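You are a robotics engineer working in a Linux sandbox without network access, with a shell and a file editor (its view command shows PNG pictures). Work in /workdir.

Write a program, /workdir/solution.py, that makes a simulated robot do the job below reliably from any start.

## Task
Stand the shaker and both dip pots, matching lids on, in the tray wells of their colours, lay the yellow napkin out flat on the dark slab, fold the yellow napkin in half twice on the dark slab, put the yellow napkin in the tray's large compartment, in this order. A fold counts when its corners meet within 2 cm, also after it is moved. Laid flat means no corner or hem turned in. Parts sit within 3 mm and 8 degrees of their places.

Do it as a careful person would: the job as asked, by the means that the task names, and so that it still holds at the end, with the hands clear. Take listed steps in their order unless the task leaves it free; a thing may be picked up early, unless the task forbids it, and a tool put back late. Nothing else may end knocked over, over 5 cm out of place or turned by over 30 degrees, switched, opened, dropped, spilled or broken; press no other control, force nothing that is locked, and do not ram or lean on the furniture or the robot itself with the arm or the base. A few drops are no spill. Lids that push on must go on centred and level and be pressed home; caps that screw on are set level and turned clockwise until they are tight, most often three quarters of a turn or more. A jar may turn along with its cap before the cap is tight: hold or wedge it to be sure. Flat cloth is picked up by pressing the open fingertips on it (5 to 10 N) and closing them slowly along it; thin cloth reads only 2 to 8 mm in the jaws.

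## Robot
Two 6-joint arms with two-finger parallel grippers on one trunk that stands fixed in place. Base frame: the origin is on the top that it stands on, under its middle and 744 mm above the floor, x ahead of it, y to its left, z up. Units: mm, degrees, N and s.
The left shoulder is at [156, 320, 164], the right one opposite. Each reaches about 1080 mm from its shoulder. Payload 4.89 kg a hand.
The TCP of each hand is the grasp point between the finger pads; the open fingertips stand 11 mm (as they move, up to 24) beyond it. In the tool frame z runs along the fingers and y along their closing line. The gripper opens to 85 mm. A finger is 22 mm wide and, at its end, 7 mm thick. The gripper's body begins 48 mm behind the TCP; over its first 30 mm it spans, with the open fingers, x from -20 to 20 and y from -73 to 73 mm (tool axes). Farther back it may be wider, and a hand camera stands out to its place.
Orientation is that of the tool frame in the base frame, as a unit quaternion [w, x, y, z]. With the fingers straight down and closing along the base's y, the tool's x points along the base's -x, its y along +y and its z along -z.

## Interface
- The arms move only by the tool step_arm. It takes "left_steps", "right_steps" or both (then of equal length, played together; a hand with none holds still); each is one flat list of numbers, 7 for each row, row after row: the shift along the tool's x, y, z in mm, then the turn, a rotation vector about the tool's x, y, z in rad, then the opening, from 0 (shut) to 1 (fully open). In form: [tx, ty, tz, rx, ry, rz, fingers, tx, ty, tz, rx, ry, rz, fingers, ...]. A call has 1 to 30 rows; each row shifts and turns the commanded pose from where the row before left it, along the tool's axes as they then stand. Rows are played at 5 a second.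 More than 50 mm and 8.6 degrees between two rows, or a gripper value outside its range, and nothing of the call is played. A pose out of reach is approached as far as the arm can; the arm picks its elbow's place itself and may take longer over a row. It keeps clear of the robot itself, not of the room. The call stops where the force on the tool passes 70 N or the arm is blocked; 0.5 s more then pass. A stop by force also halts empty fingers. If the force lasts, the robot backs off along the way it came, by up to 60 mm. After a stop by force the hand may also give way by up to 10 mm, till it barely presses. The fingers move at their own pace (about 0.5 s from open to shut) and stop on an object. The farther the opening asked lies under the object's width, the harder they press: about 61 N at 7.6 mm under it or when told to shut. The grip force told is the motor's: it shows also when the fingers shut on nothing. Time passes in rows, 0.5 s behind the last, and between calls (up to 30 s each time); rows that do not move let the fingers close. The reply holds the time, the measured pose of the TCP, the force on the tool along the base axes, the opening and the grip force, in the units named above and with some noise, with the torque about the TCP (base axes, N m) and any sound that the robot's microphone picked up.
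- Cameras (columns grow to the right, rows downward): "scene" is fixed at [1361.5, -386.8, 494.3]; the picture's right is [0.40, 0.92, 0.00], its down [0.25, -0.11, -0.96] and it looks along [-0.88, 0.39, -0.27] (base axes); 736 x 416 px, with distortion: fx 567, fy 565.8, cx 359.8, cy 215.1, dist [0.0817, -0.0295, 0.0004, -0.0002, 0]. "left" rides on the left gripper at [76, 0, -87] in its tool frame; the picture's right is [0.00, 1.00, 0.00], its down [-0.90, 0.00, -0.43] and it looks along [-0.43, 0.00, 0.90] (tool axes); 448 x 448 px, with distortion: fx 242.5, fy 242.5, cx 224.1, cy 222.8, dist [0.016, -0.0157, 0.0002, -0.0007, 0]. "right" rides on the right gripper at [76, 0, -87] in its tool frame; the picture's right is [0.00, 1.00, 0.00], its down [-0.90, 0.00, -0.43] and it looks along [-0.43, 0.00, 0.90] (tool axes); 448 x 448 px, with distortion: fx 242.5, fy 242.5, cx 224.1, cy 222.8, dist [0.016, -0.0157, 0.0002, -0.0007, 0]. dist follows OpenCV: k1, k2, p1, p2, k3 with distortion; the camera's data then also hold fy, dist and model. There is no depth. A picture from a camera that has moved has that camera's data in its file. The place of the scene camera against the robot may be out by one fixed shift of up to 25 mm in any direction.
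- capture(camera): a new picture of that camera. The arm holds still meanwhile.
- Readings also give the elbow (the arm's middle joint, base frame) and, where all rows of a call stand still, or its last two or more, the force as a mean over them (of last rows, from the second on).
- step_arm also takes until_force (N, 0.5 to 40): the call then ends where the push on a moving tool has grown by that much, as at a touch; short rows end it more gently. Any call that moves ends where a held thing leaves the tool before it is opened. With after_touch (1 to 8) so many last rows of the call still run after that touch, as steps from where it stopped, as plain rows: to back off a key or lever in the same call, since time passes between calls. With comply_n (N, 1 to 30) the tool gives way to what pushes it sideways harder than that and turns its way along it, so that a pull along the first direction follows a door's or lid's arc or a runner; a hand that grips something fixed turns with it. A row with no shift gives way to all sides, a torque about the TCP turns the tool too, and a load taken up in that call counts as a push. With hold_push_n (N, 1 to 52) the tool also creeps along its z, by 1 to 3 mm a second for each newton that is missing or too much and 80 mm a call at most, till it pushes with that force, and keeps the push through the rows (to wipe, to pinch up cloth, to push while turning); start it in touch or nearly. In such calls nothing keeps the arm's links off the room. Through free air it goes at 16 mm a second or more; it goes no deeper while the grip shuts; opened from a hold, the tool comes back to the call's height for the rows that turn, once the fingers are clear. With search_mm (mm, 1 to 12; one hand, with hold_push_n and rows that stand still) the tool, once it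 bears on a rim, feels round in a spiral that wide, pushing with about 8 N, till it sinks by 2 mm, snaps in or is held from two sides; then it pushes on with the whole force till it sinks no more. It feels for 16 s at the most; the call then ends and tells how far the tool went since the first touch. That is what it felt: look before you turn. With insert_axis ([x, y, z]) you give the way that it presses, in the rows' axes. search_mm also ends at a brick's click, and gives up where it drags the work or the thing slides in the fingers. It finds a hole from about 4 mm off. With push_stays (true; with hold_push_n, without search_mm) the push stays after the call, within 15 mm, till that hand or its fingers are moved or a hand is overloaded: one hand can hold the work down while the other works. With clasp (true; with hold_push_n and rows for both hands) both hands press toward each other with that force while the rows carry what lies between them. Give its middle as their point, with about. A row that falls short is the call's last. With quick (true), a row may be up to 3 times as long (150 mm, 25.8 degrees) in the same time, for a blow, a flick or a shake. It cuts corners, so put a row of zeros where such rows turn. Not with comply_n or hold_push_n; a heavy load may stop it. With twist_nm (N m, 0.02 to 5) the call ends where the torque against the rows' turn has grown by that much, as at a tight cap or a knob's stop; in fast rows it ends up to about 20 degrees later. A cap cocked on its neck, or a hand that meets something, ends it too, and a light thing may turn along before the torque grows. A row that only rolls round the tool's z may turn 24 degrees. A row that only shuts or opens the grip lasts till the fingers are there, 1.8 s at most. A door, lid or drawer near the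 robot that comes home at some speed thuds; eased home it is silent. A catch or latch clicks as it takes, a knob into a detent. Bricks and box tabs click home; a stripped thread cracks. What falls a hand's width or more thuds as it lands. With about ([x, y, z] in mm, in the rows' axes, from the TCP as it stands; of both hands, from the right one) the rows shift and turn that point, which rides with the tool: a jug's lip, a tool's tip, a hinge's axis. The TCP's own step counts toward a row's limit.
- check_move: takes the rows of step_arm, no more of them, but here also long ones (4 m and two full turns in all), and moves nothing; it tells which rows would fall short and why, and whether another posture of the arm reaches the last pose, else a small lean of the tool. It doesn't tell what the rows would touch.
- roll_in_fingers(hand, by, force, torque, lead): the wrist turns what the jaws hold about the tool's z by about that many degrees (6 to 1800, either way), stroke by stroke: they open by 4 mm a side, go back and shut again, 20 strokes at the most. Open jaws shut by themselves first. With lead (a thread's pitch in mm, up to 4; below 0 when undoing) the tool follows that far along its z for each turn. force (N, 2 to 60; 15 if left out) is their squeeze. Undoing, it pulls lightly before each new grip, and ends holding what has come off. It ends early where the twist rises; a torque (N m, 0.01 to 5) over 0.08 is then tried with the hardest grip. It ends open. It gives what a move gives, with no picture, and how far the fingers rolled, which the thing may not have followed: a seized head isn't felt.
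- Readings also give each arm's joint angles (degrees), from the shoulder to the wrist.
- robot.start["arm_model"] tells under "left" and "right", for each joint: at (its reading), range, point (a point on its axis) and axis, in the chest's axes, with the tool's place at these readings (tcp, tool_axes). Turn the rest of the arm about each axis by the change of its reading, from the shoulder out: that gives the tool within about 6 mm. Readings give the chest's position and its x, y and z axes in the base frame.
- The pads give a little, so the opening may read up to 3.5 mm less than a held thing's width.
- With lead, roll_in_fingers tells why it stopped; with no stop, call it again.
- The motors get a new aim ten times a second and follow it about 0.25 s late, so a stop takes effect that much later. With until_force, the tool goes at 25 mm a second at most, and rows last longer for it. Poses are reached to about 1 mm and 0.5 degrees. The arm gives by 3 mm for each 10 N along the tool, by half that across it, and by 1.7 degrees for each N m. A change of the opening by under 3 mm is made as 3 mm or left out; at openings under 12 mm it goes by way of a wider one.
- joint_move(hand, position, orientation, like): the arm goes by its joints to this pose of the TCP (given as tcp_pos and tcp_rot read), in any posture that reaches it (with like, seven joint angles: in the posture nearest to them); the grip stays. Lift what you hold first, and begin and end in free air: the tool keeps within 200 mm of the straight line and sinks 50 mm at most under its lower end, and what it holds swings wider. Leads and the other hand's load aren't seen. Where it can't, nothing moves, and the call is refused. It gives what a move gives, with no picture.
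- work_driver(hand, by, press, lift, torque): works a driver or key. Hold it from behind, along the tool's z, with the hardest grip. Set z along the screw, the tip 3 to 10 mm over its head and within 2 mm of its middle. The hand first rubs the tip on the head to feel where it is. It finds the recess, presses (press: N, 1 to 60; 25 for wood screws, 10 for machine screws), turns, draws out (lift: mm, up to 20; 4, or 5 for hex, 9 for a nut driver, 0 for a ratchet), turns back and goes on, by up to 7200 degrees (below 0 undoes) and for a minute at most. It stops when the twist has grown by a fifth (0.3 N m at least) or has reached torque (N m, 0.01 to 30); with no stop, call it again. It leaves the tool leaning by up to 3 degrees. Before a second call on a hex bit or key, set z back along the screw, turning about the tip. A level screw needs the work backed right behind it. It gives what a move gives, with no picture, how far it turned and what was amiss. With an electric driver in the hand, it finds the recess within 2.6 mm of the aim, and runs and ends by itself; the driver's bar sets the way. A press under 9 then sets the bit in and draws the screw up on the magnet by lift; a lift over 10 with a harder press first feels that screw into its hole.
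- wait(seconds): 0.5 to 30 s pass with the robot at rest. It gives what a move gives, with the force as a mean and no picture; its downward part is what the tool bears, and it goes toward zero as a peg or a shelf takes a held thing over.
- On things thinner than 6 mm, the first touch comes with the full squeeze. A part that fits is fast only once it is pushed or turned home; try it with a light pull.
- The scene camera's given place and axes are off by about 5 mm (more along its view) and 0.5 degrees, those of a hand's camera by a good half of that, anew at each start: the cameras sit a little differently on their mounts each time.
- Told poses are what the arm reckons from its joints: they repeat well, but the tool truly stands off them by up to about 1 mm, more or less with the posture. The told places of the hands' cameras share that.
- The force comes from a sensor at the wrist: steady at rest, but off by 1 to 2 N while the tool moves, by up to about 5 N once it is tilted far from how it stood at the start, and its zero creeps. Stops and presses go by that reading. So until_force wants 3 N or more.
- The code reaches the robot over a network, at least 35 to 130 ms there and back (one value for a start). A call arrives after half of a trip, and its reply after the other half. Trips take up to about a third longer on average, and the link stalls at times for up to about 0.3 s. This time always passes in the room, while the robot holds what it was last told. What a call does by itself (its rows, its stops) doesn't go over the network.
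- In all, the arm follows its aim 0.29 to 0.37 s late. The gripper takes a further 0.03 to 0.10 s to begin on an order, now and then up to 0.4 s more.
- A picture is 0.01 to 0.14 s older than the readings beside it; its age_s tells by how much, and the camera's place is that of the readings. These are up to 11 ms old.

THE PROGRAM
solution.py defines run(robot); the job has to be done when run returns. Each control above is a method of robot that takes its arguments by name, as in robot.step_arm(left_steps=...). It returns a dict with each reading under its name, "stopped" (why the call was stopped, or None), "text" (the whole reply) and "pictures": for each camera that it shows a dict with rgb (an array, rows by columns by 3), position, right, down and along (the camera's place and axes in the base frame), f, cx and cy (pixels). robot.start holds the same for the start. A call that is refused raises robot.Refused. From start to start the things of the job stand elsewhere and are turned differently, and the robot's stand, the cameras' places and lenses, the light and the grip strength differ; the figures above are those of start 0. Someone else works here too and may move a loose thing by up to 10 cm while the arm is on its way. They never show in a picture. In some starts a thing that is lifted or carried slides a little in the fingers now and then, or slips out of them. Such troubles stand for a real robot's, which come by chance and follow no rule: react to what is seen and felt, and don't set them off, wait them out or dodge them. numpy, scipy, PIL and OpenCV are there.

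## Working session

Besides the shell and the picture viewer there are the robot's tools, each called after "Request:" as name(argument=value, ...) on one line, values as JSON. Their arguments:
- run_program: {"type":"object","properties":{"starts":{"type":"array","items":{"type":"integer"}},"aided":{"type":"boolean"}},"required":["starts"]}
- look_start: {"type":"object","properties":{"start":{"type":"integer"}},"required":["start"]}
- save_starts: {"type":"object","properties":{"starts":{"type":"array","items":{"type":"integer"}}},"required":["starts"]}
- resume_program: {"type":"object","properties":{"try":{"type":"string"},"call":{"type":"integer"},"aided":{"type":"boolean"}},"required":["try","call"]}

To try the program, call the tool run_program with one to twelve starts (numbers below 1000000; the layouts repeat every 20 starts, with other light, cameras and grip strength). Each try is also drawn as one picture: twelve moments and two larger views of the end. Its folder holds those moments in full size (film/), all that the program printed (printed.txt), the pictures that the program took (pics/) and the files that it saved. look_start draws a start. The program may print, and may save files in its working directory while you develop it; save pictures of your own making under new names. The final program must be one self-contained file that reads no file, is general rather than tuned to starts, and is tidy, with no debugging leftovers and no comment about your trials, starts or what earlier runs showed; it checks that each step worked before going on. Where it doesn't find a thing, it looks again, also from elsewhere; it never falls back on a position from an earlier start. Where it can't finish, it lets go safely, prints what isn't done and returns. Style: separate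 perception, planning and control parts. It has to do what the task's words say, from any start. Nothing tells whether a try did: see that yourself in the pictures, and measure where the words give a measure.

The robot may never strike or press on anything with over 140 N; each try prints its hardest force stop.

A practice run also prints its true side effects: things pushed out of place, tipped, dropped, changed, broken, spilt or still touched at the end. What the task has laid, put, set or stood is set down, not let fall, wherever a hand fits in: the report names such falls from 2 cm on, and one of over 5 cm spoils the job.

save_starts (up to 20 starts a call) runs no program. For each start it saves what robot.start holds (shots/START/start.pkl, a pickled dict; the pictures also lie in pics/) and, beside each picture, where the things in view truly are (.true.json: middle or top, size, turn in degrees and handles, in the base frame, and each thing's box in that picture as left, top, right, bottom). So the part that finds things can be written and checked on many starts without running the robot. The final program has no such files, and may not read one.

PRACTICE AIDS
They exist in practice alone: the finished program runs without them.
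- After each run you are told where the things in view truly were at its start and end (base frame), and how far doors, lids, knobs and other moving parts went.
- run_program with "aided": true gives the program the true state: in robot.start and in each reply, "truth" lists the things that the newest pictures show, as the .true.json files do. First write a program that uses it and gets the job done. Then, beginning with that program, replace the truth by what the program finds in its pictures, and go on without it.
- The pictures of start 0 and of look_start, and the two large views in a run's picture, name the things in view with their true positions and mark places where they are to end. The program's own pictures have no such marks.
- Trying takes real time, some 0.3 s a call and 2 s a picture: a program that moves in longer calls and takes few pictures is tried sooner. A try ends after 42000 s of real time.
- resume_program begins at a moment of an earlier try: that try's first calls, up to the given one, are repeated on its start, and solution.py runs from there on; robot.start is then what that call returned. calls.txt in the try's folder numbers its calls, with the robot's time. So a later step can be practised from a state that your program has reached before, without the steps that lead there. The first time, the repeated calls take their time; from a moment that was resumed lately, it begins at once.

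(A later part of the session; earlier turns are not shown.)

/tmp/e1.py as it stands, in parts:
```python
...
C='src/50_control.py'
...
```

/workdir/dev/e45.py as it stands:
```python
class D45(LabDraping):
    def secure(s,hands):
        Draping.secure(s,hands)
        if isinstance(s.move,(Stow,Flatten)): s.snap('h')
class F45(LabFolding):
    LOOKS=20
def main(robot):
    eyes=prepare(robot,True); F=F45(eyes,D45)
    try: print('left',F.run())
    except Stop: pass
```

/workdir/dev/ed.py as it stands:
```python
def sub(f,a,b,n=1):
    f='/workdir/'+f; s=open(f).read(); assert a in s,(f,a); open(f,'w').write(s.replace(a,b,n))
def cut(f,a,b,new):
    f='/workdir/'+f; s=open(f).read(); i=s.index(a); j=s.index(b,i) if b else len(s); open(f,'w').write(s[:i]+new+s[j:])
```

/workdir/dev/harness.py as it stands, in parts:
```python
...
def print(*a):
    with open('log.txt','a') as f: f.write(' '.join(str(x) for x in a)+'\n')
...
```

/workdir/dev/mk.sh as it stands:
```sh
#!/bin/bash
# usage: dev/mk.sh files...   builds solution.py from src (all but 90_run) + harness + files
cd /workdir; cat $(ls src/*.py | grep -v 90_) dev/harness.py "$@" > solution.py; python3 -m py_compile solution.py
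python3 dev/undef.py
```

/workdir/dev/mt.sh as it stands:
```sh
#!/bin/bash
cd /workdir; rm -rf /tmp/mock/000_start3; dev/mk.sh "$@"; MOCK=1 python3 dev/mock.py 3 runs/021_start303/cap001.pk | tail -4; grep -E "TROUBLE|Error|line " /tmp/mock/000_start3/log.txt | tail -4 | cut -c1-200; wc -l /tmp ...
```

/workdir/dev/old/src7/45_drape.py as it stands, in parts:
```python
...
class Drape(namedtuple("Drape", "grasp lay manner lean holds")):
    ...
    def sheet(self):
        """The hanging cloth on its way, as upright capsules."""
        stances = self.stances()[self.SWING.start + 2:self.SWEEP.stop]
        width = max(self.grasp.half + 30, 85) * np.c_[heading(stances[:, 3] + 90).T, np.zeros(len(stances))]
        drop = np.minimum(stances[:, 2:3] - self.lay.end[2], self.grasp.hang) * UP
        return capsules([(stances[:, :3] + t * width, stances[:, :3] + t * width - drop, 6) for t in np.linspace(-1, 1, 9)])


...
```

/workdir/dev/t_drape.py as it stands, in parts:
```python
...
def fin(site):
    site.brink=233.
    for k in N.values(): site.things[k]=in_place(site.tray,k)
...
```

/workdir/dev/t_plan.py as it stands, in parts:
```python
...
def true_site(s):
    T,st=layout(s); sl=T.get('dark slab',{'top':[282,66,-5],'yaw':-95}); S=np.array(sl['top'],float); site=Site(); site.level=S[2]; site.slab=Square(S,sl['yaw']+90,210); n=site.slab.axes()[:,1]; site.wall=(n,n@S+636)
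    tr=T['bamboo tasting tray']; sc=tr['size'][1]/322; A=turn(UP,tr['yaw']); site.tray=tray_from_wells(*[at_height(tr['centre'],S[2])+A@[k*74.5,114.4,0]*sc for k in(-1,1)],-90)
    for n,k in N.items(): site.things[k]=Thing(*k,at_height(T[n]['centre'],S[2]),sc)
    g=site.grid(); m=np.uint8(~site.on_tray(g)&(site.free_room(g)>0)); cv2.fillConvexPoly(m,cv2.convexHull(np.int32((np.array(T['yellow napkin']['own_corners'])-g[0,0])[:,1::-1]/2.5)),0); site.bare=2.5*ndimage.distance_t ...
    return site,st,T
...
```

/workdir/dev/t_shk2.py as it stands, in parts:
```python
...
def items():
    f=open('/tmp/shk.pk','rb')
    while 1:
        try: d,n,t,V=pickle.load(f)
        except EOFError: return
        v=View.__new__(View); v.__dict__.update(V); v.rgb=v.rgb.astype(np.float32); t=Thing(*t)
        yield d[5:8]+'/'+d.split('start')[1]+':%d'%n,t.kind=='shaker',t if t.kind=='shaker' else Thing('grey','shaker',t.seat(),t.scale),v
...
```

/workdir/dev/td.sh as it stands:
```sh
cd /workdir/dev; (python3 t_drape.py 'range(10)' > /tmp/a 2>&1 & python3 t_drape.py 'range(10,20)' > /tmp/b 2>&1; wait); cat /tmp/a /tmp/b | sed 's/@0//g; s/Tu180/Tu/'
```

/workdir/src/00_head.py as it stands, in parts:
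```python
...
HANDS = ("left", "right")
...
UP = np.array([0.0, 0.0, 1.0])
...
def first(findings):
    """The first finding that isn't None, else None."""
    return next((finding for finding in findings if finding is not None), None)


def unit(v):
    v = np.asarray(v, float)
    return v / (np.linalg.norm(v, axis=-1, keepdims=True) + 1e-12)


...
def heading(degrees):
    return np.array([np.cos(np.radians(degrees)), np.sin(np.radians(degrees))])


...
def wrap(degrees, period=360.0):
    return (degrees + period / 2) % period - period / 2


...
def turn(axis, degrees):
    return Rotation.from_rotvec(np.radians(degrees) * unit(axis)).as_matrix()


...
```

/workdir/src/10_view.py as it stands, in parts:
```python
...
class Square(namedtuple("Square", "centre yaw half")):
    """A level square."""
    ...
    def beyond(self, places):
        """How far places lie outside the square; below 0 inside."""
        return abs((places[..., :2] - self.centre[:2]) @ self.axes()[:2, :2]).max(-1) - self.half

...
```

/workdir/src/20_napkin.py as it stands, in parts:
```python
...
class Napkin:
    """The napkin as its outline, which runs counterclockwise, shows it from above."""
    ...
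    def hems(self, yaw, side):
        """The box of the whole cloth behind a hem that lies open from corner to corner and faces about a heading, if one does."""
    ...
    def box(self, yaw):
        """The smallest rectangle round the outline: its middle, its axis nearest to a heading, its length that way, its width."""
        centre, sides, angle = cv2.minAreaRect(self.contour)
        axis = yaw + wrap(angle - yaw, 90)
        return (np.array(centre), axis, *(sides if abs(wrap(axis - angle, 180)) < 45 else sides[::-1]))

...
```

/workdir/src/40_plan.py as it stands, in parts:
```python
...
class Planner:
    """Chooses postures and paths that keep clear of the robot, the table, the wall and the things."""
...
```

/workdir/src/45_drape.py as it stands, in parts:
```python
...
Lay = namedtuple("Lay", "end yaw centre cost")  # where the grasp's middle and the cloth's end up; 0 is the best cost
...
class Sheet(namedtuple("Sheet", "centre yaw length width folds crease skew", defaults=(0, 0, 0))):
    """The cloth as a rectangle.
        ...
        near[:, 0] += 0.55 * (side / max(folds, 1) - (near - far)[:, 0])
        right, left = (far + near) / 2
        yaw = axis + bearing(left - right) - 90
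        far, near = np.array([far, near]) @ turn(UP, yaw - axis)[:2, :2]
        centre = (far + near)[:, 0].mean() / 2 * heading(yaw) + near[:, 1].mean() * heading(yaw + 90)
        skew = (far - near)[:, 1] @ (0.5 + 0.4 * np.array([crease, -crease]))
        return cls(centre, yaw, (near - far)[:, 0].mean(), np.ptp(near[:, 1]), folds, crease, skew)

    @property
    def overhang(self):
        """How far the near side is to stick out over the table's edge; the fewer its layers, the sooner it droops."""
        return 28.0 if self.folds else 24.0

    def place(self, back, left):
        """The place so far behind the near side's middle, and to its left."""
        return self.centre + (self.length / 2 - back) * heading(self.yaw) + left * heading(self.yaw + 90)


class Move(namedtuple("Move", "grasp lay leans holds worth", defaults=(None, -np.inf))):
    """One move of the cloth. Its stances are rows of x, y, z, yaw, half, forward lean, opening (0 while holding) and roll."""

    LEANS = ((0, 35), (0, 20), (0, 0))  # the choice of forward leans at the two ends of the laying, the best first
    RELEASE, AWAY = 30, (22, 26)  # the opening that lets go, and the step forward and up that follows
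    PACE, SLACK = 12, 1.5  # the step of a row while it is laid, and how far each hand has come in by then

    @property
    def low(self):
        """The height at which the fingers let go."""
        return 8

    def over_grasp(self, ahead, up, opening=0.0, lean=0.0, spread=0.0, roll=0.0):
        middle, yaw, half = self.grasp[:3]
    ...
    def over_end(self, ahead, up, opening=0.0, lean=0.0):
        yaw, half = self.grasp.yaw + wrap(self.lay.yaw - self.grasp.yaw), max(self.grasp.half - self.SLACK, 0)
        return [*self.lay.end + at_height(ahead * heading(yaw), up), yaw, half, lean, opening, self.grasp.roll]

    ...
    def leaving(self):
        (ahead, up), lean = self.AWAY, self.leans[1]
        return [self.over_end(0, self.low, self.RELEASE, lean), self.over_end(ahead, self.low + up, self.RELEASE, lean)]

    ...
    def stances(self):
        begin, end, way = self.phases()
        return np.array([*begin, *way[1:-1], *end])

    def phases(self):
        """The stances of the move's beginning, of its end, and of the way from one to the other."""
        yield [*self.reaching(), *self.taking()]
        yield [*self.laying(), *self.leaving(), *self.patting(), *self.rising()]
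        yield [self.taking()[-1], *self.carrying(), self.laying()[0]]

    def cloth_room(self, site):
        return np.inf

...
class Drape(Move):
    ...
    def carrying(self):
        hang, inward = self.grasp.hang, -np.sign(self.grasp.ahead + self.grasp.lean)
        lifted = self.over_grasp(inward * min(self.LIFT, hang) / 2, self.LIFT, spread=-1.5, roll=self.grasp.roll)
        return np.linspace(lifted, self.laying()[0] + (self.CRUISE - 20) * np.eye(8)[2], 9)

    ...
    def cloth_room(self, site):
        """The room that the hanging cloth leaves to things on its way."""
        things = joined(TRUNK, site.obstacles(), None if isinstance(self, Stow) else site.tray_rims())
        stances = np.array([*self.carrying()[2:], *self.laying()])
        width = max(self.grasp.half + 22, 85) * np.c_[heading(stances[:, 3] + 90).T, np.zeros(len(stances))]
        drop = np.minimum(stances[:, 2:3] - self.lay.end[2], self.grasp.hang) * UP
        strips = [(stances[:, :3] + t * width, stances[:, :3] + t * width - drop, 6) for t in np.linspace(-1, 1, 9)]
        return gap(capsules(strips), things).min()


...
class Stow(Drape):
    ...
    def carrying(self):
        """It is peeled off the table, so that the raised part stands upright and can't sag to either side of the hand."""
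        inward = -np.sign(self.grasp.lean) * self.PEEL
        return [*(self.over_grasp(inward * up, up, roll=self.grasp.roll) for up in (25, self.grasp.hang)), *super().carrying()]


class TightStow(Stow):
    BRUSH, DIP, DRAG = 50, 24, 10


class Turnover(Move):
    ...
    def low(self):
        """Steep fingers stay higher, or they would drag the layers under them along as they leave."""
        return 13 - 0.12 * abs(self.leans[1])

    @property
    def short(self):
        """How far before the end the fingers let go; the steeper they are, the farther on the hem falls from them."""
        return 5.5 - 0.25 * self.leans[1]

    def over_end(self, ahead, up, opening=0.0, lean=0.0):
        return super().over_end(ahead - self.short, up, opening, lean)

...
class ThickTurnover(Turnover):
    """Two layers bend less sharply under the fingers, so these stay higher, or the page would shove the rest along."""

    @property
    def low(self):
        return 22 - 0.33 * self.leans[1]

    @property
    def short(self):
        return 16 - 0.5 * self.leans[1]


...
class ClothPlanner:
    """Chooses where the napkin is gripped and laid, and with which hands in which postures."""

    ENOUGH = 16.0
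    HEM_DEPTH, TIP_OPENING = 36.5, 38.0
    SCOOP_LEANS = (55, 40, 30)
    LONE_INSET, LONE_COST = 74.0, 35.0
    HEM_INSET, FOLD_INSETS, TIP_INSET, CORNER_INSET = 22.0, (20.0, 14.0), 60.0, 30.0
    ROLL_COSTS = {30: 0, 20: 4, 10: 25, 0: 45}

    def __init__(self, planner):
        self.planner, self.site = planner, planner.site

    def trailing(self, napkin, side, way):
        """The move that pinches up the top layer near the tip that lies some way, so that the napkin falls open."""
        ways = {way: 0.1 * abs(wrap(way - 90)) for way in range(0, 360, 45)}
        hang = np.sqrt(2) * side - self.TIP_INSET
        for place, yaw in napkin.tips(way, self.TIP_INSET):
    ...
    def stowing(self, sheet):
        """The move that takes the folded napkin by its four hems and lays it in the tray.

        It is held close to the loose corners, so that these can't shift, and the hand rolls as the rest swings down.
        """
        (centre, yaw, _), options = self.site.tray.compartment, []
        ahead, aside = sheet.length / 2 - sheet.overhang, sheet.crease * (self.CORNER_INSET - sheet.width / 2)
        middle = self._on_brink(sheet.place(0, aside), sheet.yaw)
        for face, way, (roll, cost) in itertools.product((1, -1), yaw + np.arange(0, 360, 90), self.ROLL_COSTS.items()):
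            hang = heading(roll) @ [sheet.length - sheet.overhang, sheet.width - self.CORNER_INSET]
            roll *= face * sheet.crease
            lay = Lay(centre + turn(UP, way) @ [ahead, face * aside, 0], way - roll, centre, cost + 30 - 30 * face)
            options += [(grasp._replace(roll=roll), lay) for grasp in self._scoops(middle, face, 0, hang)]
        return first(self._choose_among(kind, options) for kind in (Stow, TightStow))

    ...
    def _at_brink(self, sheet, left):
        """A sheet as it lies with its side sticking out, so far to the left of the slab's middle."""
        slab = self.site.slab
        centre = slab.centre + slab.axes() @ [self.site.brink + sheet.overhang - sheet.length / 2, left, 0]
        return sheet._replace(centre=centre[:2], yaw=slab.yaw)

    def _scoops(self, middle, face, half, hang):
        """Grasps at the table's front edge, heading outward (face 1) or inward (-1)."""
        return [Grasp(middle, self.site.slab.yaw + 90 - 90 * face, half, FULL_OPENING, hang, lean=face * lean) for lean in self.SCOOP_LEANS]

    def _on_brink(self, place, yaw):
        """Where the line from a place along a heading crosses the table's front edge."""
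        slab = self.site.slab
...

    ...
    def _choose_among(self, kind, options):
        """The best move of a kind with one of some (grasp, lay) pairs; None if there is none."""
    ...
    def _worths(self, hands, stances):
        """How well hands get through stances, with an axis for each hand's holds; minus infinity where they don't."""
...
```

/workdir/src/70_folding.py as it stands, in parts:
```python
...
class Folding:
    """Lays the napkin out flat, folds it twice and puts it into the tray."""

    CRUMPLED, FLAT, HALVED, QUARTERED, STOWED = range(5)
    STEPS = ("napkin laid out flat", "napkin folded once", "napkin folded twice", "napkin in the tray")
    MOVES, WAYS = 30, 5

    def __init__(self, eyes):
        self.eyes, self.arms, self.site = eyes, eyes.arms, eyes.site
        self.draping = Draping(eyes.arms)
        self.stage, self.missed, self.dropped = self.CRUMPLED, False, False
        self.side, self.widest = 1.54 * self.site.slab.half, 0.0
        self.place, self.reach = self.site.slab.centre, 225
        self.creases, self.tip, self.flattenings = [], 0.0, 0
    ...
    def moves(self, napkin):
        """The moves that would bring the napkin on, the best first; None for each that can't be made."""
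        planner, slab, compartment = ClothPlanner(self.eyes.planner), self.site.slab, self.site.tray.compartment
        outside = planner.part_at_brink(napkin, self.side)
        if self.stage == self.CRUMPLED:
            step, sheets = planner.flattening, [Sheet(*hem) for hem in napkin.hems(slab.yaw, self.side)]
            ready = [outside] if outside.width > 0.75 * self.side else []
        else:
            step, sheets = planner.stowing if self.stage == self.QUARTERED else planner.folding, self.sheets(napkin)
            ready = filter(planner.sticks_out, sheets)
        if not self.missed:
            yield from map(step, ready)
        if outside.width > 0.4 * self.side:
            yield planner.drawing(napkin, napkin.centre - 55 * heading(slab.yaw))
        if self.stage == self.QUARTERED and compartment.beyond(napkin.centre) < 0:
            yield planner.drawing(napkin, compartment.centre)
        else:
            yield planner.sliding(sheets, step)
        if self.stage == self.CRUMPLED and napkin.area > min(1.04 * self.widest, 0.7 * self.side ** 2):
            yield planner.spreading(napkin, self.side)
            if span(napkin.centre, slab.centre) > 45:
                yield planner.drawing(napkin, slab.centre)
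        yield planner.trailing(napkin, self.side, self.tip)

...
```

View /tmp/m.png

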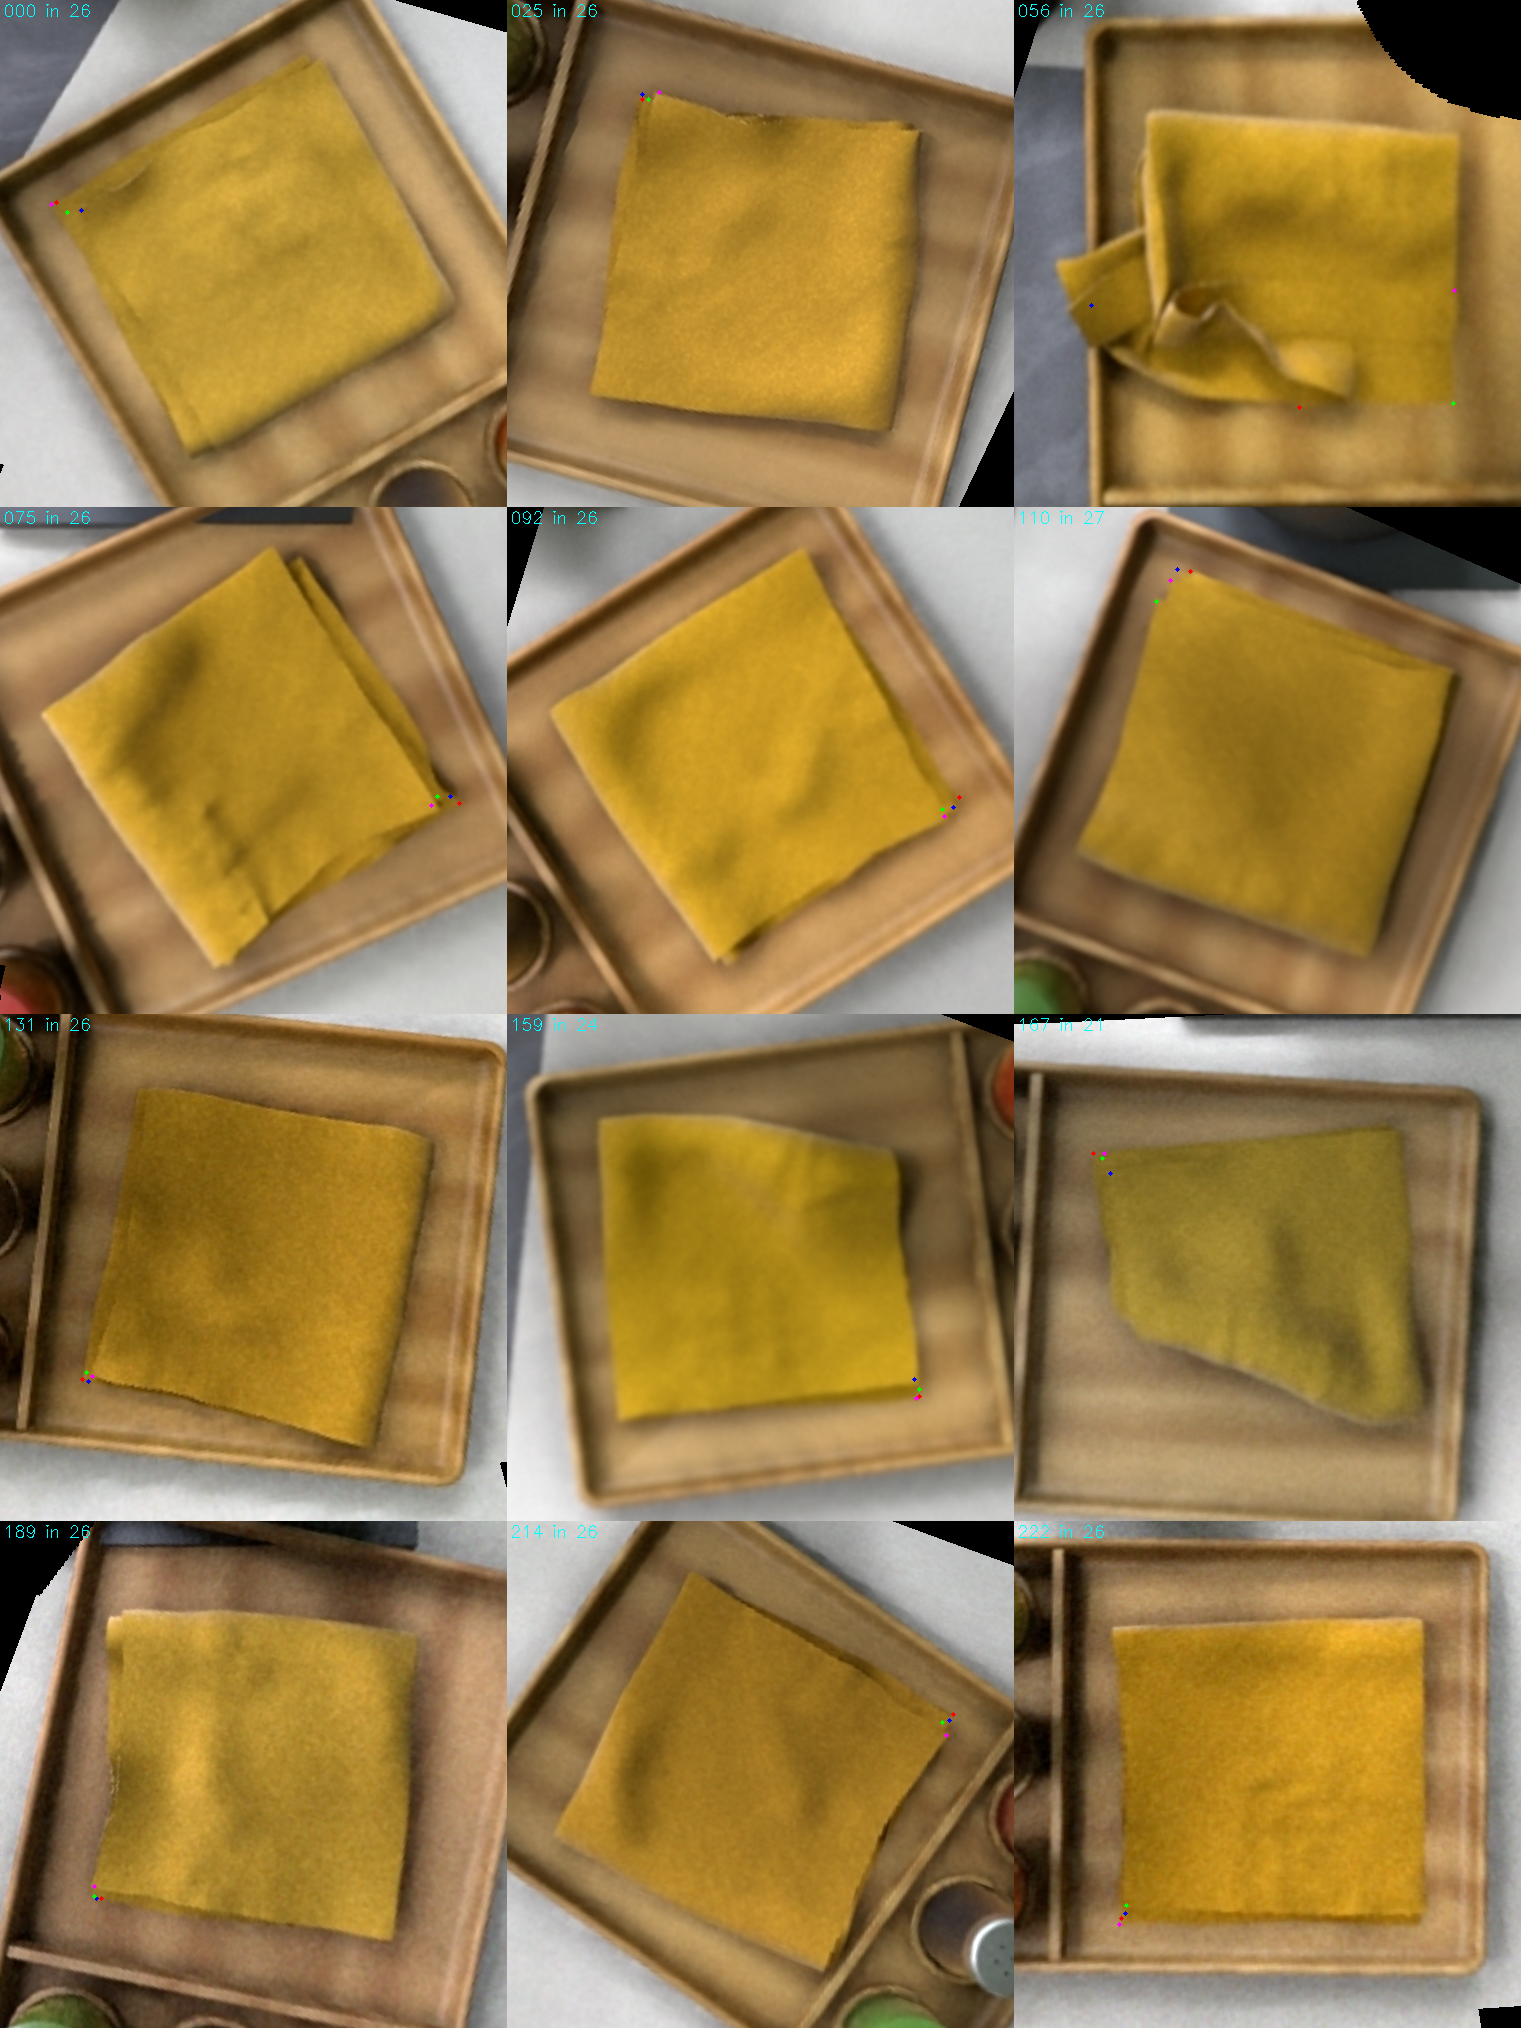

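```bash
cd /workdir && grep -n "CORNER_INSET =" dev/old/src19/45_drape.py; python3 dev/an39.py 047 f2 | cut -c1-200; python3 dev/an40.py 047 | sed -n '/direct/,$p'; grep -n "widest" src/*.py dev/*.py | cut -c1-160 | head -20
```

```text
252:    HEM_INSET, FOLD_INSETS, TIP_INSET, CORNER_INSET = 22.0, (20.0, 14.0), 60.0, 54.0
6131 H0 L-10 F1 | t30 (-46,3,51)(3,2,5)(3,2,5) b1 | t30 (-50,2,53)(0,4,6)(0,4,6) b0
6075 H0 L0 F1 | t30 (-42,3,41)(-5,-2,4)(-5,-2,4) b0 | t30 (-44,6,43)(-10,3,3)(-10,3,3) b0
6110 H0 L0 F1 | t30 (-48,10,45)(-4,9,7)(-4,9,7) b6 | t30 (-44,-2,48)(-9,0,7)(-9,0,7) b1
6000 H0 L10 F-0 | t0 (-11,-5,18)(-8,-2,3)(-8,-2,3) b0 | t0 (-20,-6,34)(-8,-8,14)(-8,-8,14) b0
6025 H0 L10 F1 | t15 (-30,2,41)(-4,2,2)(-4,2,2) b2 | t15 (-32,11,41)(-7,11,3)(-7,11,3) b1
6092 H0 L10 F2 | t15 (-30,1,39)(-4,0,3)(-4,0,3) b0 | t15 (-35,10,38)(-10,9,3)(-10,9,3) b0
6159 H0 L25 F0 | t30 (-20,2,36)(-1,3,4)(-1,3,4) b0 | t30 (-22,-2,38)(-6,-1,10)(-6,-1,10) b0
6167 H0 L25 F2 | t15 (-21,0,37)(-3,0,2)(-3,0,2) b0 | t15 (-18,-7,41)(-3,-4,11)(-3,-4,11) b0
6214 H0 L25 F2 | t15 (-21,0,36)(-4,-1,3)(-4,-1,3) b3 | t15 (-20,4,38)(-5,8,3)(-5,8,3) b2
6222 H0 L25 F-0 | t15 (-20,1,37)(-1,0,2)(-1,0,2) b0 | t15 (-23,1,38)(-5,1,6)(-5,1,6) b0
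6189 H0 L40 F-0 | t15 (-12,2,30)(0,1,5)(0,1,5) b3 | t15 (-13,7,29)(-3,6,6)(-3,6,6) b2
direct
  x-off          sd 7.3 -> 0.7 max 1.0  c 55.5 lean -0.80±0.04 low -3.64±0.40 tilt 0.05±0.04
  x-off          sd 7.3 -> 0.8 max 1.1  c 57.1 lean -0.81±0.04 low -3.68±0.41
(np.int64(-10), np.float64(12.0)) 1 off -20.8 err [1] tilt [30]
(np.int64(0), np.float64(13.0)) 2 off -16.8 err [-8 -7] tilt [30 30]
(np.int64(10), np.float64(12.0)) 2 off -11.5 err [-5 -7] tilt [15 15]
(np.int64(25), np.float64(10.0)) 4 off -3.6 err [-4 -3 -5 -3] tilt [30 15 15 15]
(np.int64(40), np.float64(8.0)) 1 off 3.7 err [-2] tilt [15]
src/17_strays.py:34:    for profiles, widest, weight in ((BODIES, 180, 0.65), (HEADS, 90, 0.35)):
src/17_strays.py:35:        rims = (outlines(profiles[thing.kind])[np.minimum(angles, widest)] - SHAPES[thing.kind].height / 2 * UP) @ frames
src/70_folding.py:18:        self.side, self.widest = 1.54 * self.site.slab.half, 0.0
src/70_folding.py:94:        if self.stage == self.CRUMPLED and napkin.area > min(1.04 * self.widest, 0.7 * self.side ** 2):
src/70_folding.py:111:                self.widest, self.tip = 0.0, self.tip + 90 * self.missed
src/70_folding.py:113:                self.widest = max(self.widest, napkin.area)
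```

```bash
cd /workdir && python3 - <<'E'
import sys; sys.path.insert(0,'dev')
from ed import sub
f='src/45_drape.py'
sub(f,"        return 16 - 0.5 * self.leans[1]\n","        return np.interp(self.leans[1], (-25, 0, 40), (29, 10.5, -7.5))\n")
sub(f,"    RELEASE, AWAY = 30, (22, 26)  # the opening that lets go, and the step forward and up that follows\n",
      "    AWAY = 22, 26  # the step forward and up after letting go\n")
sub(f,'''
    @property
    def low(self):
        """The height at which the fingers let go."""
        return 8
''','''    low, release = 8, 30  # the height and the opening at which the fingers let go
''')
s=open(f).read().replace('self.RELEASE','self.release'); open(f,'w').write(s)
sub(f,'''        return 13 - 0.12 * abs(self.leans[1])
''','''        return 13 - 0.12 * abs(self.leans[1])

    @property
    def release(self):
        """Steep fingers open less, or the hem could fall over backward between them."""
        return 14 + 0.4 * max(self.leans[1], 0)
''')
sub(f,'''or the page would shove the rest along."""

''','''or the page would shove the rest along."""

    release = 30

''')
sub(f,'''for up in (25, self.grasp.hang)), *super().carrying()]
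''','''for up in (25, self.grasp.hang)), *super().carrying()]

    def patting(self):
        """The way down onto the loose corners, and back."""
        corners = self._replace(lay=self.lay._replace(end=self.lay.end + 30 * unit(self.lay.end - self.lay.centre)))
        return [corners.over_end(-4, up, 14) for up in (35, 5, 25)]
''')
sub(f,"    HEM_INSET, FOLD_INSETS, TIP_INSET, CORNER_INSET = 22.0, (20.0, 14.0), 60.0, 30.0\n    ROLL_COSTS = {30: 0, 20: 4, 10: 25, 0: 45}\n",
      "    HEM_INSET, FOLD_INSETS, TIP_INSET = 22.0, (20.0, 14.0), 60.0\n    CORNER_HOLDS = (30, 30, 0), (20, 32, 5), (10, 46, 25), (0, 54, 40)  # the hand's roll, its inset from the corners, the cost\n")
sub(f,'''        ahead, aside = sheet.length / 2 - sheet.overhang, sheet.crease * (self.CORNER_INSET - sheet.width / 2)
        middle = self._on_brink(sheet.place(0, aside), sheet.yaw)
        for face, way, (roll, cost) in itertools.product((1, -1), yaw + np.arange(0, 360, 90), self.ROLL_COSTS.items()):
            hang = heading(roll) @ [sheet.length - sheet.overhang, sheet.width - self.CORNER_INSET]
''','''        for face, way, (roll, inset, cost) in itertools.product((1, -1), yaw + np.arange(0, 360, 90), self.CORNER_HOLDS):
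            ahead, aside = sheet.length / 2 - sheet.overhang, sheet.crease * (inset - sheet.width / 2)
            middle = self._on_brink(sheet.place(0, aside), sheet.yaw)
            hang = heading(1.5 * roll) @ [sheet.length - sheet.overhang, sheet.width - inset]
''')
f='src/70_folding.py'
sub(f,"        self.side, self.widest = 1.54 * self.site.slab.half, 0.0\n","        self.side, self.areas = 1.54 * self.site.slab.half, [0.0]  # the areas that it had before it was spread each time\n")
sub(f,'''        if self.stage == self.CRUMPLED:
            step, sheets = planner.flattening, [Sheet(*hem) for hem in napkin.hems(slab.yaw, self.side)]
''','''        if self.stage == self.CRUMPLED:
            if len(self.areas) > 3 and napkin.area < min(1.04 * self.areas[-3], 0.85 * self.side ** 2):
                yield planner.trailing(napkin, self.side, self.tip)
            step, sheets = planner.flattening, [Sheet(*hem) for hem in napkin.hems(slab.yaw, self.side)]
''')
sub(f,"min(1.04 * self.widest, 0.7","min(1.04 * max(self.areas), 0.7")
sub(f,"self.widest, self.tip = 0.0, self.tip","self.areas, self.tip = [0.0], self.tip")
sub(f,"self.widest = max(self.widest, napkin.area)","self.areas.append(napkin.area)")
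sub(f,"MOVES, WAYS = 30, 5","MOVES, WAYS = 40, 5")
E
grep -n RELEASE src/*.py; timeout 570 bash dev/td.sh
```

```text
0 Sp90r2 Sl(27s) Fl90l2^1@40 Sl@40 Tur1l1^4 Sl@-52(11s) Th180r1l1^5 Sl@-66 St93l1R30 55s
1 Sp-80l1r2@-28 Sl@-28 Fl5l2 Sl Tul2^1 Sl@-91(8s) Th180r1l1^2 Sl@-106(12s) St-68l1R10^1 33s
2 Sp90r2 Sl Fl85l2r1@-28 Sl@-28 Tul2^1 Sl@-94(9s) Th180r1l1^1 Sl@-109(13s) St-49l2R30^1 35s
3 Sp90r1l1 Sl Fl0l2@-28 Sl@-28 Tul1 Sl@-120 Th180l2 Sl@-109 St-67l1R30 22s
4 Sp90r1l1 Sl(8s) Fl85l2r1@-28 Sl@-28 Tul1^1 Sl@-119(8s) Th180l2 Sl@-109 St8l0R30^1 29s
5 Sp110r1l1 Sl(8s) Fl-85^2@28 Sl@28 Tu^2 Sl@-88 Th180l2^1 Sl@-103(10s) St-165l2R20^2 35s
6 Sp90r1l2 Sl Fl-85^1 Sl Tul1^2 Sl@-92(9s) Th180r1l1^1 Sl@-106 St-54l1R30 24s
7 Sp90l2r1 Sl Fl90^1 Sl Tur2 Sl@92(8s) Th180r1l1^1 Sl@56(11s) St-125l0R30^1 31s
8 Sl Sp90r1l1 Sl Fl5l2@-28 Sl@-28 Tur1l2 Sl@-119(8s) Th180r1l1 Sl@-109 St-74l1R30 24s
9 Sp90r1l1 Sl Fl90l2r1 Sl Tul1^1 Sl@-91(8s) Th180l2 Sl@-106 St114l0R30^2 24s
10 Sp90r1l1 Sl Fl85l2r1 Sl Tul1 Sl@-91(8s) Th180l2^1 Sl@-106 St99l0R20 21s
11 Sp90r2 Sl Fl0l2@-28 Sl@-28 Tul1^1 Sl@-119(8s) Th180l2 Sl@-109 St29l0R30^1 21s
12 Sp90l2 Sl Fl-85l1^1@-28 Sl@-28 Tul2^1 Sl@-119(8s) Th180r1l1^2 Sl@-109 St64l1R30 24s
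13 Sp90r2 Sl Fl0l2@-28 Sl@-28 Tur1l1 Sl@-120 Th180r1l2 Sl@-109 St-68l2R30^1 20s
14 Sp90r1l1 Sl Fl-90^1@28 Sl@28 Tul1^1 Sl@-63 Th180r1l1^1 Sl@-78 St91l1R30^2 23s
15 Sp100l2 Sl Fl-85l1r2 Sl Tur1 Sl@92 Th180r2 Sl@106(12s) St48l0R30F^2 31s
16 Sp90r1l1^2 Sl Fl-5l1r1@-28 Sl@-3 Tur2^2 Sl@88(10s) Th180r1l1^4 Sl@103(12s) St84r1R10 39s
17 Sp90r2 Sl Fl-85 Sl@-25 Tul2 Sl@-117(8s) Th180r1l1^1 Sl@-106 St50l0R30^1 22s
18 Sp90r1l1 Sl Fl85l1^1 Sl Tul1 Sl@-92(8s) Th180l2^1 Sl@-106 St-53l1R30 26s
19 Sp90r2 Sl Fl90l1@-28 Sl@-28 Tur1^1 Sl@64 Th180r2^1 Sl@78(9s) St83l1R20 28s
```

```bash
cd /workdir && ls shots | wc -l; sed -n 1,30p dev/t_plan.py; cat > dev/t_stow.py <<'E'
from t_drape import *
pat=Stow.patting
def pat2(self):
    corners = self._replace(lay=self.lay._replace(end=self.lay.end + 30 * unit(self.lay.end - self.lay.centre)))
    return [corners.over_end(-4, up, 14, self.leans[1]) for up in (35, 5, 25)]
for s,left in eval(sys.argv[1]):
    site,st,T=true_site(s); fin(site); P=Planner(site); o=[]
    for p in (pat,pat2,lambda s:[]):
        Stow.patting=p; C=ClothPlanner(P); sh=C._at_brink(Sheet(None,0,165,165,2,-np.sign(left)*-1),left)
        for cr in (1,-1):
            m=C.stowing(sh._replace(crease=cr)); o+=[type(m).__name__[:2]+f(m,site)+('w%d'%m.worth if m else '')]
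        o+=['|']
    print(s,*o,flush=True)
E
cd dev; python3 t_stow.py '[(1,-106),(16,103),(7,56),(5,-103),(15,106),(10,-106),(19,78)]'
```

```text
20
import sys,time; sys.path.insert(0,'dev'); from data import *; from lay import layout
G=src(); globals().update(G)
N={'pepper shaker':('grey','shaker'),'salsa pot':('red','pot'),'guacamole pot':('green','pot'),'salsa pot lid':('red','lid'),'guacamole pot lid':('green','lid')}
def true_site(s):
    T,st=layout(s); sl=T.get('dark slab',{'top':[282,66,-5],'yaw':-95}); S=np.array(sl['top'],float); site=Site(); site.level=S[2]; site.slab=Square(S,sl['yaw']+90,210); n=site.slab.axes()[:,1]; site.wall=(n,n@S+636)
    tr=T['bamboo tasting tray']; sc=tr['size'][1]/322; A=turn(UP,tr['yaw']); site.tray=tray_from_wells(*[at_height(tr['centre'],S[2])+A@[k*74.5,114.4,0]*sc for k in(-1,1)],-90)
    for n,k in N.items(): site.things[k]=Thing(*k,at_height(T[n]['centre'],S[2]),sc)
    g=site.grid(); m=np.uint8(~site.on_tray(g)&(site.free_room(g)>0)); cv2.fillConvexPoly(m,cv2.convexHull(np.int32((np.array(T['yellow napkin']['own_corners'])-g[0,0])[:,1::-1]/2.5)),0); site.bare=2.5*ndimage.distance_transform_edt(m); site.brink=233.
    return site,st,T
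if __name__=='__main__':
  ims=[]
  for s in eval(sys.argv[1]):
    site,st,T=true_site(s); pl=Planner(site); J={h:np.delete(st[h+'_joint angles'],2) for h in HANDS}; o=[]; t0=time.time(); im=np.repeat(np.uint8(255-90*(site.bare==0)-60*((site.grid()-site.slab.centre)@site.slab.axes()[:,0]>233))[...,None],3,2)
    def f(p):
        if not p: return 'NONE'
        cv2.polylines(im,[np.int32((stack(p.way).pos-site.grid()[0,0])[:,1::-1]/2.5)],False,{'grey':(0,0,0),'red':(255,0,0),'green':(0,160,0)}[k[0]],2)
        return '%s%d:%d'%(p.hand[0],round(np.degrees(np.arccos(min(1,-p.way[0].rot[2,2])))),len(p.way))
    for k in N.values():
        th=site.things[k]; goal=(site.things[k[0],'pot'] if k[1]=='lid' else site.tray.wells[k[0]]).seat(); p=pl.transfer(th,goal,J)
        sp=site.slab.centre+site.slab.axes()@[120,-120,0]
        o.append(f(p) if p else f(pl.transfer(th,sp,J))+'>'+f(pl.transfer(th._replace(foot=sp),goal,J))); site.things[k]=th._replace(foot=goal)
    print(s,*o,'%.1fs'%(time.time()-t0),flush=True); ims.append(label(im,s))
  mont(ims,4,'/tmp/m%d.png'%s,sc=.5)
1 St-18l0R30^1w85 St-68l1R10^1w51 | St-18l0R30^1w85 St12l0R0^1w43 | St-18l0R30^1w85 St-68l0R10^1w53 |
16 St84r1R10w59 St24r1R20w81 | St84r1R10w59 St24r2R20w71 | St84r1R10w59 St24r1R20w81 |
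7 St-125l0R30^1w73 St-175l2R10^2w37 | St-95l0R0^1w34 St-175l2R10^2w37 | St-125l0R30^1w73 St-165l2R20^2w53 |
5 St145r1R30^2w69 St5r2R10^2w48 | St145r1R30^2w69 St5r2R10^2w48 | St145r1R30^2w69 St5r2R10^2w52 |
15 St48l0R30F^2w19 Ti-72l0R0^1w41 | St48l0R30F^2w19 Ti-72l0R0^1w41 | St48l0R30F^2w19 St-162l2R0^2w19 |
10 St-131l1R30w90 St99l0R20w83 | St-131l1R30w90 St99l0R20w85 | St-131l1R30w90 St99l0R20w85 |
19 St83l1R20w85 St43l1R30w94 | St83r1R20^2w75 St43l1R30w94 | St83l1R20w85 St43l1R30w94 |
```

```bash
cd /workdir && grep -n -A14 "class Square" src/*.py | cut -d- -f2- | cut -c1-170; grep -n -A14 "def tray_from_wells" src/*.py | cut -c1-190
```

```text
src/10_view.py:101:class Square(namedtuple("Square", "centre yaw half")):
102-    """A level square."""
103-
104-    def axes(self):
105-        return turn(UP, self.yaw)
106-
107-    def beyond(self, places):
108-        """How far places lie outside the square; below 0 inside."""
109-        return abs((places[..., :2] - self.centre[:2]) @ self.axes()[:2, :2]).max(-1) - self.half
110-
111-    def outline(self, per_side):
112-        outward = np.repeat([at_height(heading(self.yaw + 90 * side), 0) for side in range(4)], per_side, axis=0)
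113-        along = np.tile(np.linspace(-0.93, 0.93, per_side), 4)[:, None] * np.cross(UP, outward)
114-        return self.centre + self.half * (outward + along), outward
115-
src/15_things.py:214:def tray_from_wells(red, green, side):
src/15_things.py-215-    """The tray whose outer wells stand at these places, with the compartment to one side (degrees) of their row."""
src/15_things.py-216-    scale, middle, yaw = span(red, green) / (2 * WELL_PITCH), (red + green) / 2, bearing(green - red) + side
src/15_things.py-217-    wells = {colour: Thing(colour, "well", foot, scale) for colour, foot in zip(WELL_COLOURS, (red, middle, green))}
src/15_things.py-218-    centre = wells["grey"].seat() + at_height(heading(yaw), 0) * WELLS_TO_COMPARTMENT * scale
src/15_things.py-219-    return Tray(wells, Square(centre, yaw, COMPARTMENT_HALF * scale), scale)
src/15_things.py-220-
src/15_things.py-221-
src/15_things.py-222-def in_place(tray, key):
src/15_things.py-223-    """A thing as it stands in its place in the tray."""
src/15_things.py-224-    colour, kind = key
src/15_things.py-225-    return Thing(colour, kind, holder_of(tray, key).seat(), tray.scale)
src/15_things.py-226-
src/15_things.py-227-
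src/15_things.py-228-def holder_of(tray, key):
```

```bash
cd /workdir && grep -n "COMPARTMENT_HALF" src/00_head.py src/15_things.py | head -2; cat > dev/an42.py <<'E'
"""where the stowed napkin lands"""
import sys,glob,json
exec(''.join(open(f).read() for f in sorted(glob.glob('/workdir/src/*.py'))))
for run in sys.argv[1:]:
  for d in sorted(glob.glob('/workdir/runs/%s_*'%run)):
    for r in map(json.loads,open(d+'/rec.jsonl')):
        if r['tag']!='in' or 'Cd' not in r: continue
        g=r['grasp']; yaw=r['lay']['yaw']+g['roll']; M=turn(UP,yaw)[:2,:2]; c=np.array(r['lay']['centre'][:2]); s=np.sign((np.array(r['lay']['end'][:2])-c)@M[:,1]); n=Napkin(np.array(r['outline'])); b=n.box(yaw)
        print(d[-4:],r['kind'],'r%d'%abs(g['roll']),'off',np.round((b[0]-c)@M*[1,s]),'rot %.0f'%(s*(b[1]-yaw)),'size %d %d'%b[2:],'beyond %.0f'%Square(np.array(r['comp'][0]),*r['comp'][1:]).beyond(n.outline).max())
E
python3 dev/an42.py 047; cat > dev/t_stow2.py <<'E'
from t_drape import *
for s,left in eval(sys.argv[1]):
    site,st,T=true_site(s); fin(site); P=Planner(site); C=ClothPlanner(P); sh=C._at_brink(Sheet(None,0,165,165,2,np.sign(left)),left); O=[]
    C._choose_among=lambda k,o:O.extend(o) if k is Stow else None
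    C.stowing(sh)
    for g,l in O:
        if g.lean!=55 or abs(g.roll)!=30: continue
        o=[]
        for h in HANDS:
            W=np.array([[C._worths((h,),tuple(map(tuple,np.round(p,1)))) for p in Stow(g,l,le).phases()] for le in Stow.LEANS])
            o+=[h[0],*[''.join('y' if v>-99 else '.' for v in (*w.max(1),w.min(0).max())) for w in W]]
        print(s,'%4d'%wrap(l.yaw),*o,'cloth %d %d'%(Stow(g,l,(0,20)).cloth_room(site),TightStow(g,l,(0,20)).cloth_room(site)))
E
cd dev; python3 t_stow2.py '[(1,-106),(16,103),(7,56),(5,-103),(15,106)]'
```

```text
src/15_things.py:19:WELL_PITCH, WELLS_TO_COMPARTMENT, COMPARTMENT_HALF, CAP_HOLE_PITCH = 74.5, 158.0, 110.0, 7.3
src/15_things.py:219:    return Tray(wells, Square(centre, yaw, COMPARTMENT_HALF * scale), scale)
6000 Stow r30 off [6. 8.] rot 1 size 162 158 beyond -20
6025 Stow r20 off [7. 1.] rot 9 size 163 161 beyond -20
6056 Stow r20 off [-33.   5.] rot 5 size 208 145 beyond 18
6075 Stow r30 off [9. 6.] rot 10 size 166 158 beyond -14
6092 Stow r30 off [-5. 10.] rot 1 size 161 158 beyond -24
6110 Stow r30 off [ 0. 12.] rot -2 size 166 159 beyond -17
6131 Stow r20 off [11.  2.] rot 5 size 165 159 beyond -11
6159 Stow r20 off [-3. -1.] rot 5 size 160 156 beyond -24
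6167 Stow r0 off [-7. 10.] rot -9 size 163 152 beyond -15
6189 Stow r30 off [10.  9.] rot 8 size 165 164 beyond -15
6214 Stow r30 off [19.  6.] rot 9 size 165 159 beyond 4
6222 Stow r30 off [0. 8.] rot 0 size 162 158 beyond -20
1  130 l y.y. y.y. yyyy y.y. r y... y... y... y... cloth -22 -21
1 -139 l y... y.y. y... y... r y... y... y... y... cloth 0 0
1  -49 l y... yyyy y... y... r y... y... y... y... cloth -1 -5
1   40 l y... y... y... y... r y... y.y. y... y... cloth 17 1
16  151 l y.y. y... y.y. y.y. r y.y. y.y. y.y. y.y. cloth -32 -24
16 -118 l yyyy yyyy yyyy yyyy r yy.. yyy. yy.. yy.. cloth -18 -15
16  -28 l y... y... y... y... r y... y... y... y... cloth -18 -10
16   61 l y... y... y... y... r yyyy yyyy yyy. yyyy cloth -6 13
7   56 l y... y... y... y... r y.y. y.y. y.y. y.y. cloth -19 -23
7  146 l y.y. y.y. y.y. y.y. r y.y. y.y. y.y. y.y. cloth 9 0
7 -123 l y... yyyy y... y... r y... y... y... y... cloth 4 9
7  -33 l y... y... y... y... r y... y... y... y... cloth -15 -17
5  104 l y... y... y... y... r y... y... y... y... cloth -31 -22
5 -165 l y... y... y... y... r y... y... y... y... cloth -4 -2
5  -75 l y... y... y... y... r y... y... y... y... cloth 2 2
5   14 l yy.. yy.. yy.. yy.. r y.y. y.y. y.y. y.y. cloth 14 0
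15   84 l y.y. y.y. yyyy y.y. r y.y. y.y. y.y. y.y. cloth -30 -20
15  174 l y.y. y.y. y.y. y.y. r y.y. y.y. y.y. y.y. cloth 0 -4
15  -95 l y... y... y... y... r y... y... y... y... cloth -21 -20
15   -5 l y... y... y... y... r y... y... y... y... cloth -7 -15
```

```bash
cd /workdir && python3 - <<'E'
import sys; sys.path.insert(0,'dev')
from ed import sub
f='src/45_drape.py'
s=open(f).read(); a=s.index("        for face, way, (roll, inset, cost) in"); b=s.index("        return first(self._choose_among(kind, options) for kind in (Stow, TightStow))")
s=s[:a]+'''        for face, (roll, inset, cost) in itertools.product((1, -1), self.CORNER_HOLDS):
            aside, side = sheet.width / 2 - inset, face * sheet.crease
            middle = self._on_brink(sheet.place(0, -sheet.crease * aside), sheet.yaw)
            hang = heading(1.5 * roll) @ [sheet.length - sheet.overhang, sheet.width - inset]
            end = [sheet.length / 2 - sheet.overhang - roll / 6, side * (roll / 5 - aside), 0]
            grasps = [grasp._replace(roll=side * roll) for grasp in self._scoops(middle, face, 0, hang)]
            lays = [Lay(centre + turn(UP, way + off) @ end, way + off - side * roll, centre, cost + 30 - 30 * face + abs(off))
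                    for way in yaw + np.arange(0, 360, 90) + side * roll / 7 for off in (0, 8, -8)]
            options += itertools.product(grasps, lays)
'''+s[b:]
open(f,'w').write(s)
E
sed -i 's/for p in (pat,pat2,lambda s:\[\]):/for p in (pat,):/; s/for cr in (1,-1):/for cr in (np.sign(left),):/' dev/t_stow.py; cd dev; time python3 t_stow.py '[(1,-106),(1,-60),(16,103),(16,60),(7,56),(7,100),(5,-103),(5,-60),(15,106),(15,60),(10,-106),(19,78)]'
```

```text
1 St-53l1R20^1w75 |
1 St-53l1R20^1w75 |
16 St85r1R10w57 |
16 St85r1R10w57 |
7 St-129l0R30^1w69 |
7 St-5l1R0^1w35 |
5 St13r1R30^2w75 |
5 St13r1R30^2w75 |
15 St26l2R0w29 |
15 St26l2R0w29 |
10 St96l0R20w86 |
19 St86l1R20w84 |
real	0m26.571s
user	0m26.525s
sys	0m0.236s
```

```bash
cd /workdir && python3 - <<'E'
import sys; sys.path.insert(0,'dev')
from ed import sub
f='src/45_drape.py'
sub(f,'''        """The room that the hanging cloth leaves to things on its way."""''','''        """The room that the hanging cloth leaves to things on its way. From a rolled hand it hangs with a tip down."""''')
sub(f,'''        drop = np.minimum(stances[:, 2:3] - self.lay.end[2], self.grasp.hang) * UP
        strips = [(stances[:, :3] + t * width, stances[:, :3] + t * width - drop, 6) for t in np.linspace(-1, 1, 9)]
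''','''        strips = []
        for share in np.linspace(-1, 1, 9):
            tops, hang = stances[:, :3] + share * width, self.grasp.hang - 1.8 * abs(share * self.grasp.roll)
            strips.append((tops, tops - np.minimum(tops[:, 2:] - self.lay.end[2], hang) * UP, 6))
''')
E
cd dev; time python3 t_stow.py '[(1,-106),(16,103),(7,56),(7,100),(5,-103),(15,106),(10,-106),(19,78)]'; cd ..; timeout 540 bash dev/td.sh | cut -d' ' -f1,6-
```

```text
1 St-52l2R30^1w76 |
16 St85r1R10w57 |
7 St-129l0R30^1w69 |
7 St-129l0R30^1w69 |
5 St4r2R20w76 |
15 St26l2R0w29 |
10 St96l0R20w86 |
19 St86l1R20w84 |
0 Tur1l1^4 Sl@-52(10s) Th180r1l1^5 Sl@-66 St89l0R30 50s
1 Tul2^1 Sl@-91(8s) Th180r1l1^2 Sl@-106 St-52l2R30^1 25s
2 Tul2^1 Sl@-94(9s) Th180r1l1^1 Sl@-109 St-45l2R30^1 30s
3 Tul1 Sl@-120 Th180l2 Sl@-109 St-71l1R30 23s
4 Tul1^1 Sl@-119(8s) Th180l2 Sl@-109 St4r1R30 23s
5 Tu^2 Sl@-88 Th180l2^1 Sl@-103 St4r2R20 29s
6 Tul1^2 Sl@-92(8s) Th180r1l1^1 Sl@-106 St-58l1R30 21s
7 Tur2 Sl@92 Th180r1l1^1 Sl@106 St-129l0R30^1 26s
8 Sl@-28 Tur1l2 Sl@-119(8s) Th180r1l1 Sl@-109 St102l1R30 24s
9 Tul1^1 Sl@-91 Th180l2 Sl@-106 St110l1R30^2 23s
10 Tul1 Sl@-91(8s) Th180l2^1 Sl@-106 St96l0R20 20s
11 Tul1^1 Sl@-119(8s) Th180l2 Sl@-109 St16l1R20^1 21s
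12 Tul2^1 Sl@-119(8s) Th180r1l1^2 Sl@-109 St60l0R30 23s
13 Tur1l1 Sl@-120 Th180r1l2 Sl@-109 St-72l2R30^1 21s
14 Tul1^1 Sl@-63 Th180r1l1^1 Sl@-78 St87l1R30^2 24s
15 Tur1 Sl@92 Th180r2 Sl@106(16s) St26l2R0 36s
16 Tur2^2 Sl@88(10s) Th180r1l1^4 Sl@103(16s) St85r1R10 45s
17 Tul2 Sl@-117(8s) Th180r1l1^1 Sl@-106 St54l0R30 23s
18 Tul1 Sl@-92 Th180l2^1 Sl@-106 St-57l1R30 21s
19 Tur1^1 Sl@64 Th180r2^1 Sl@78(10s) St86l1R20 28s
real	0m12.875s
user	0m12.974s
sys	0m0.092s
```

```bash
cd /workdir && dev/mt.sh dev/w.py dev/e45.py && cp -r src dev/old/src21; python3 -c "
L=[0,16,15,1,7,5,16,0,19,6,2,13]
print([6240+20*((5*i+1)%12)+240*(i//6)+l for i,l in enumerate(L)])"
```

```text
mock done 3 360
10 /tmp/mock/000_start3/rec.jsonl
[6260, 6376, 6475, 6321, 6427, 6285, 6636, 6480, 6599, 6686, 6542, 6653]
```

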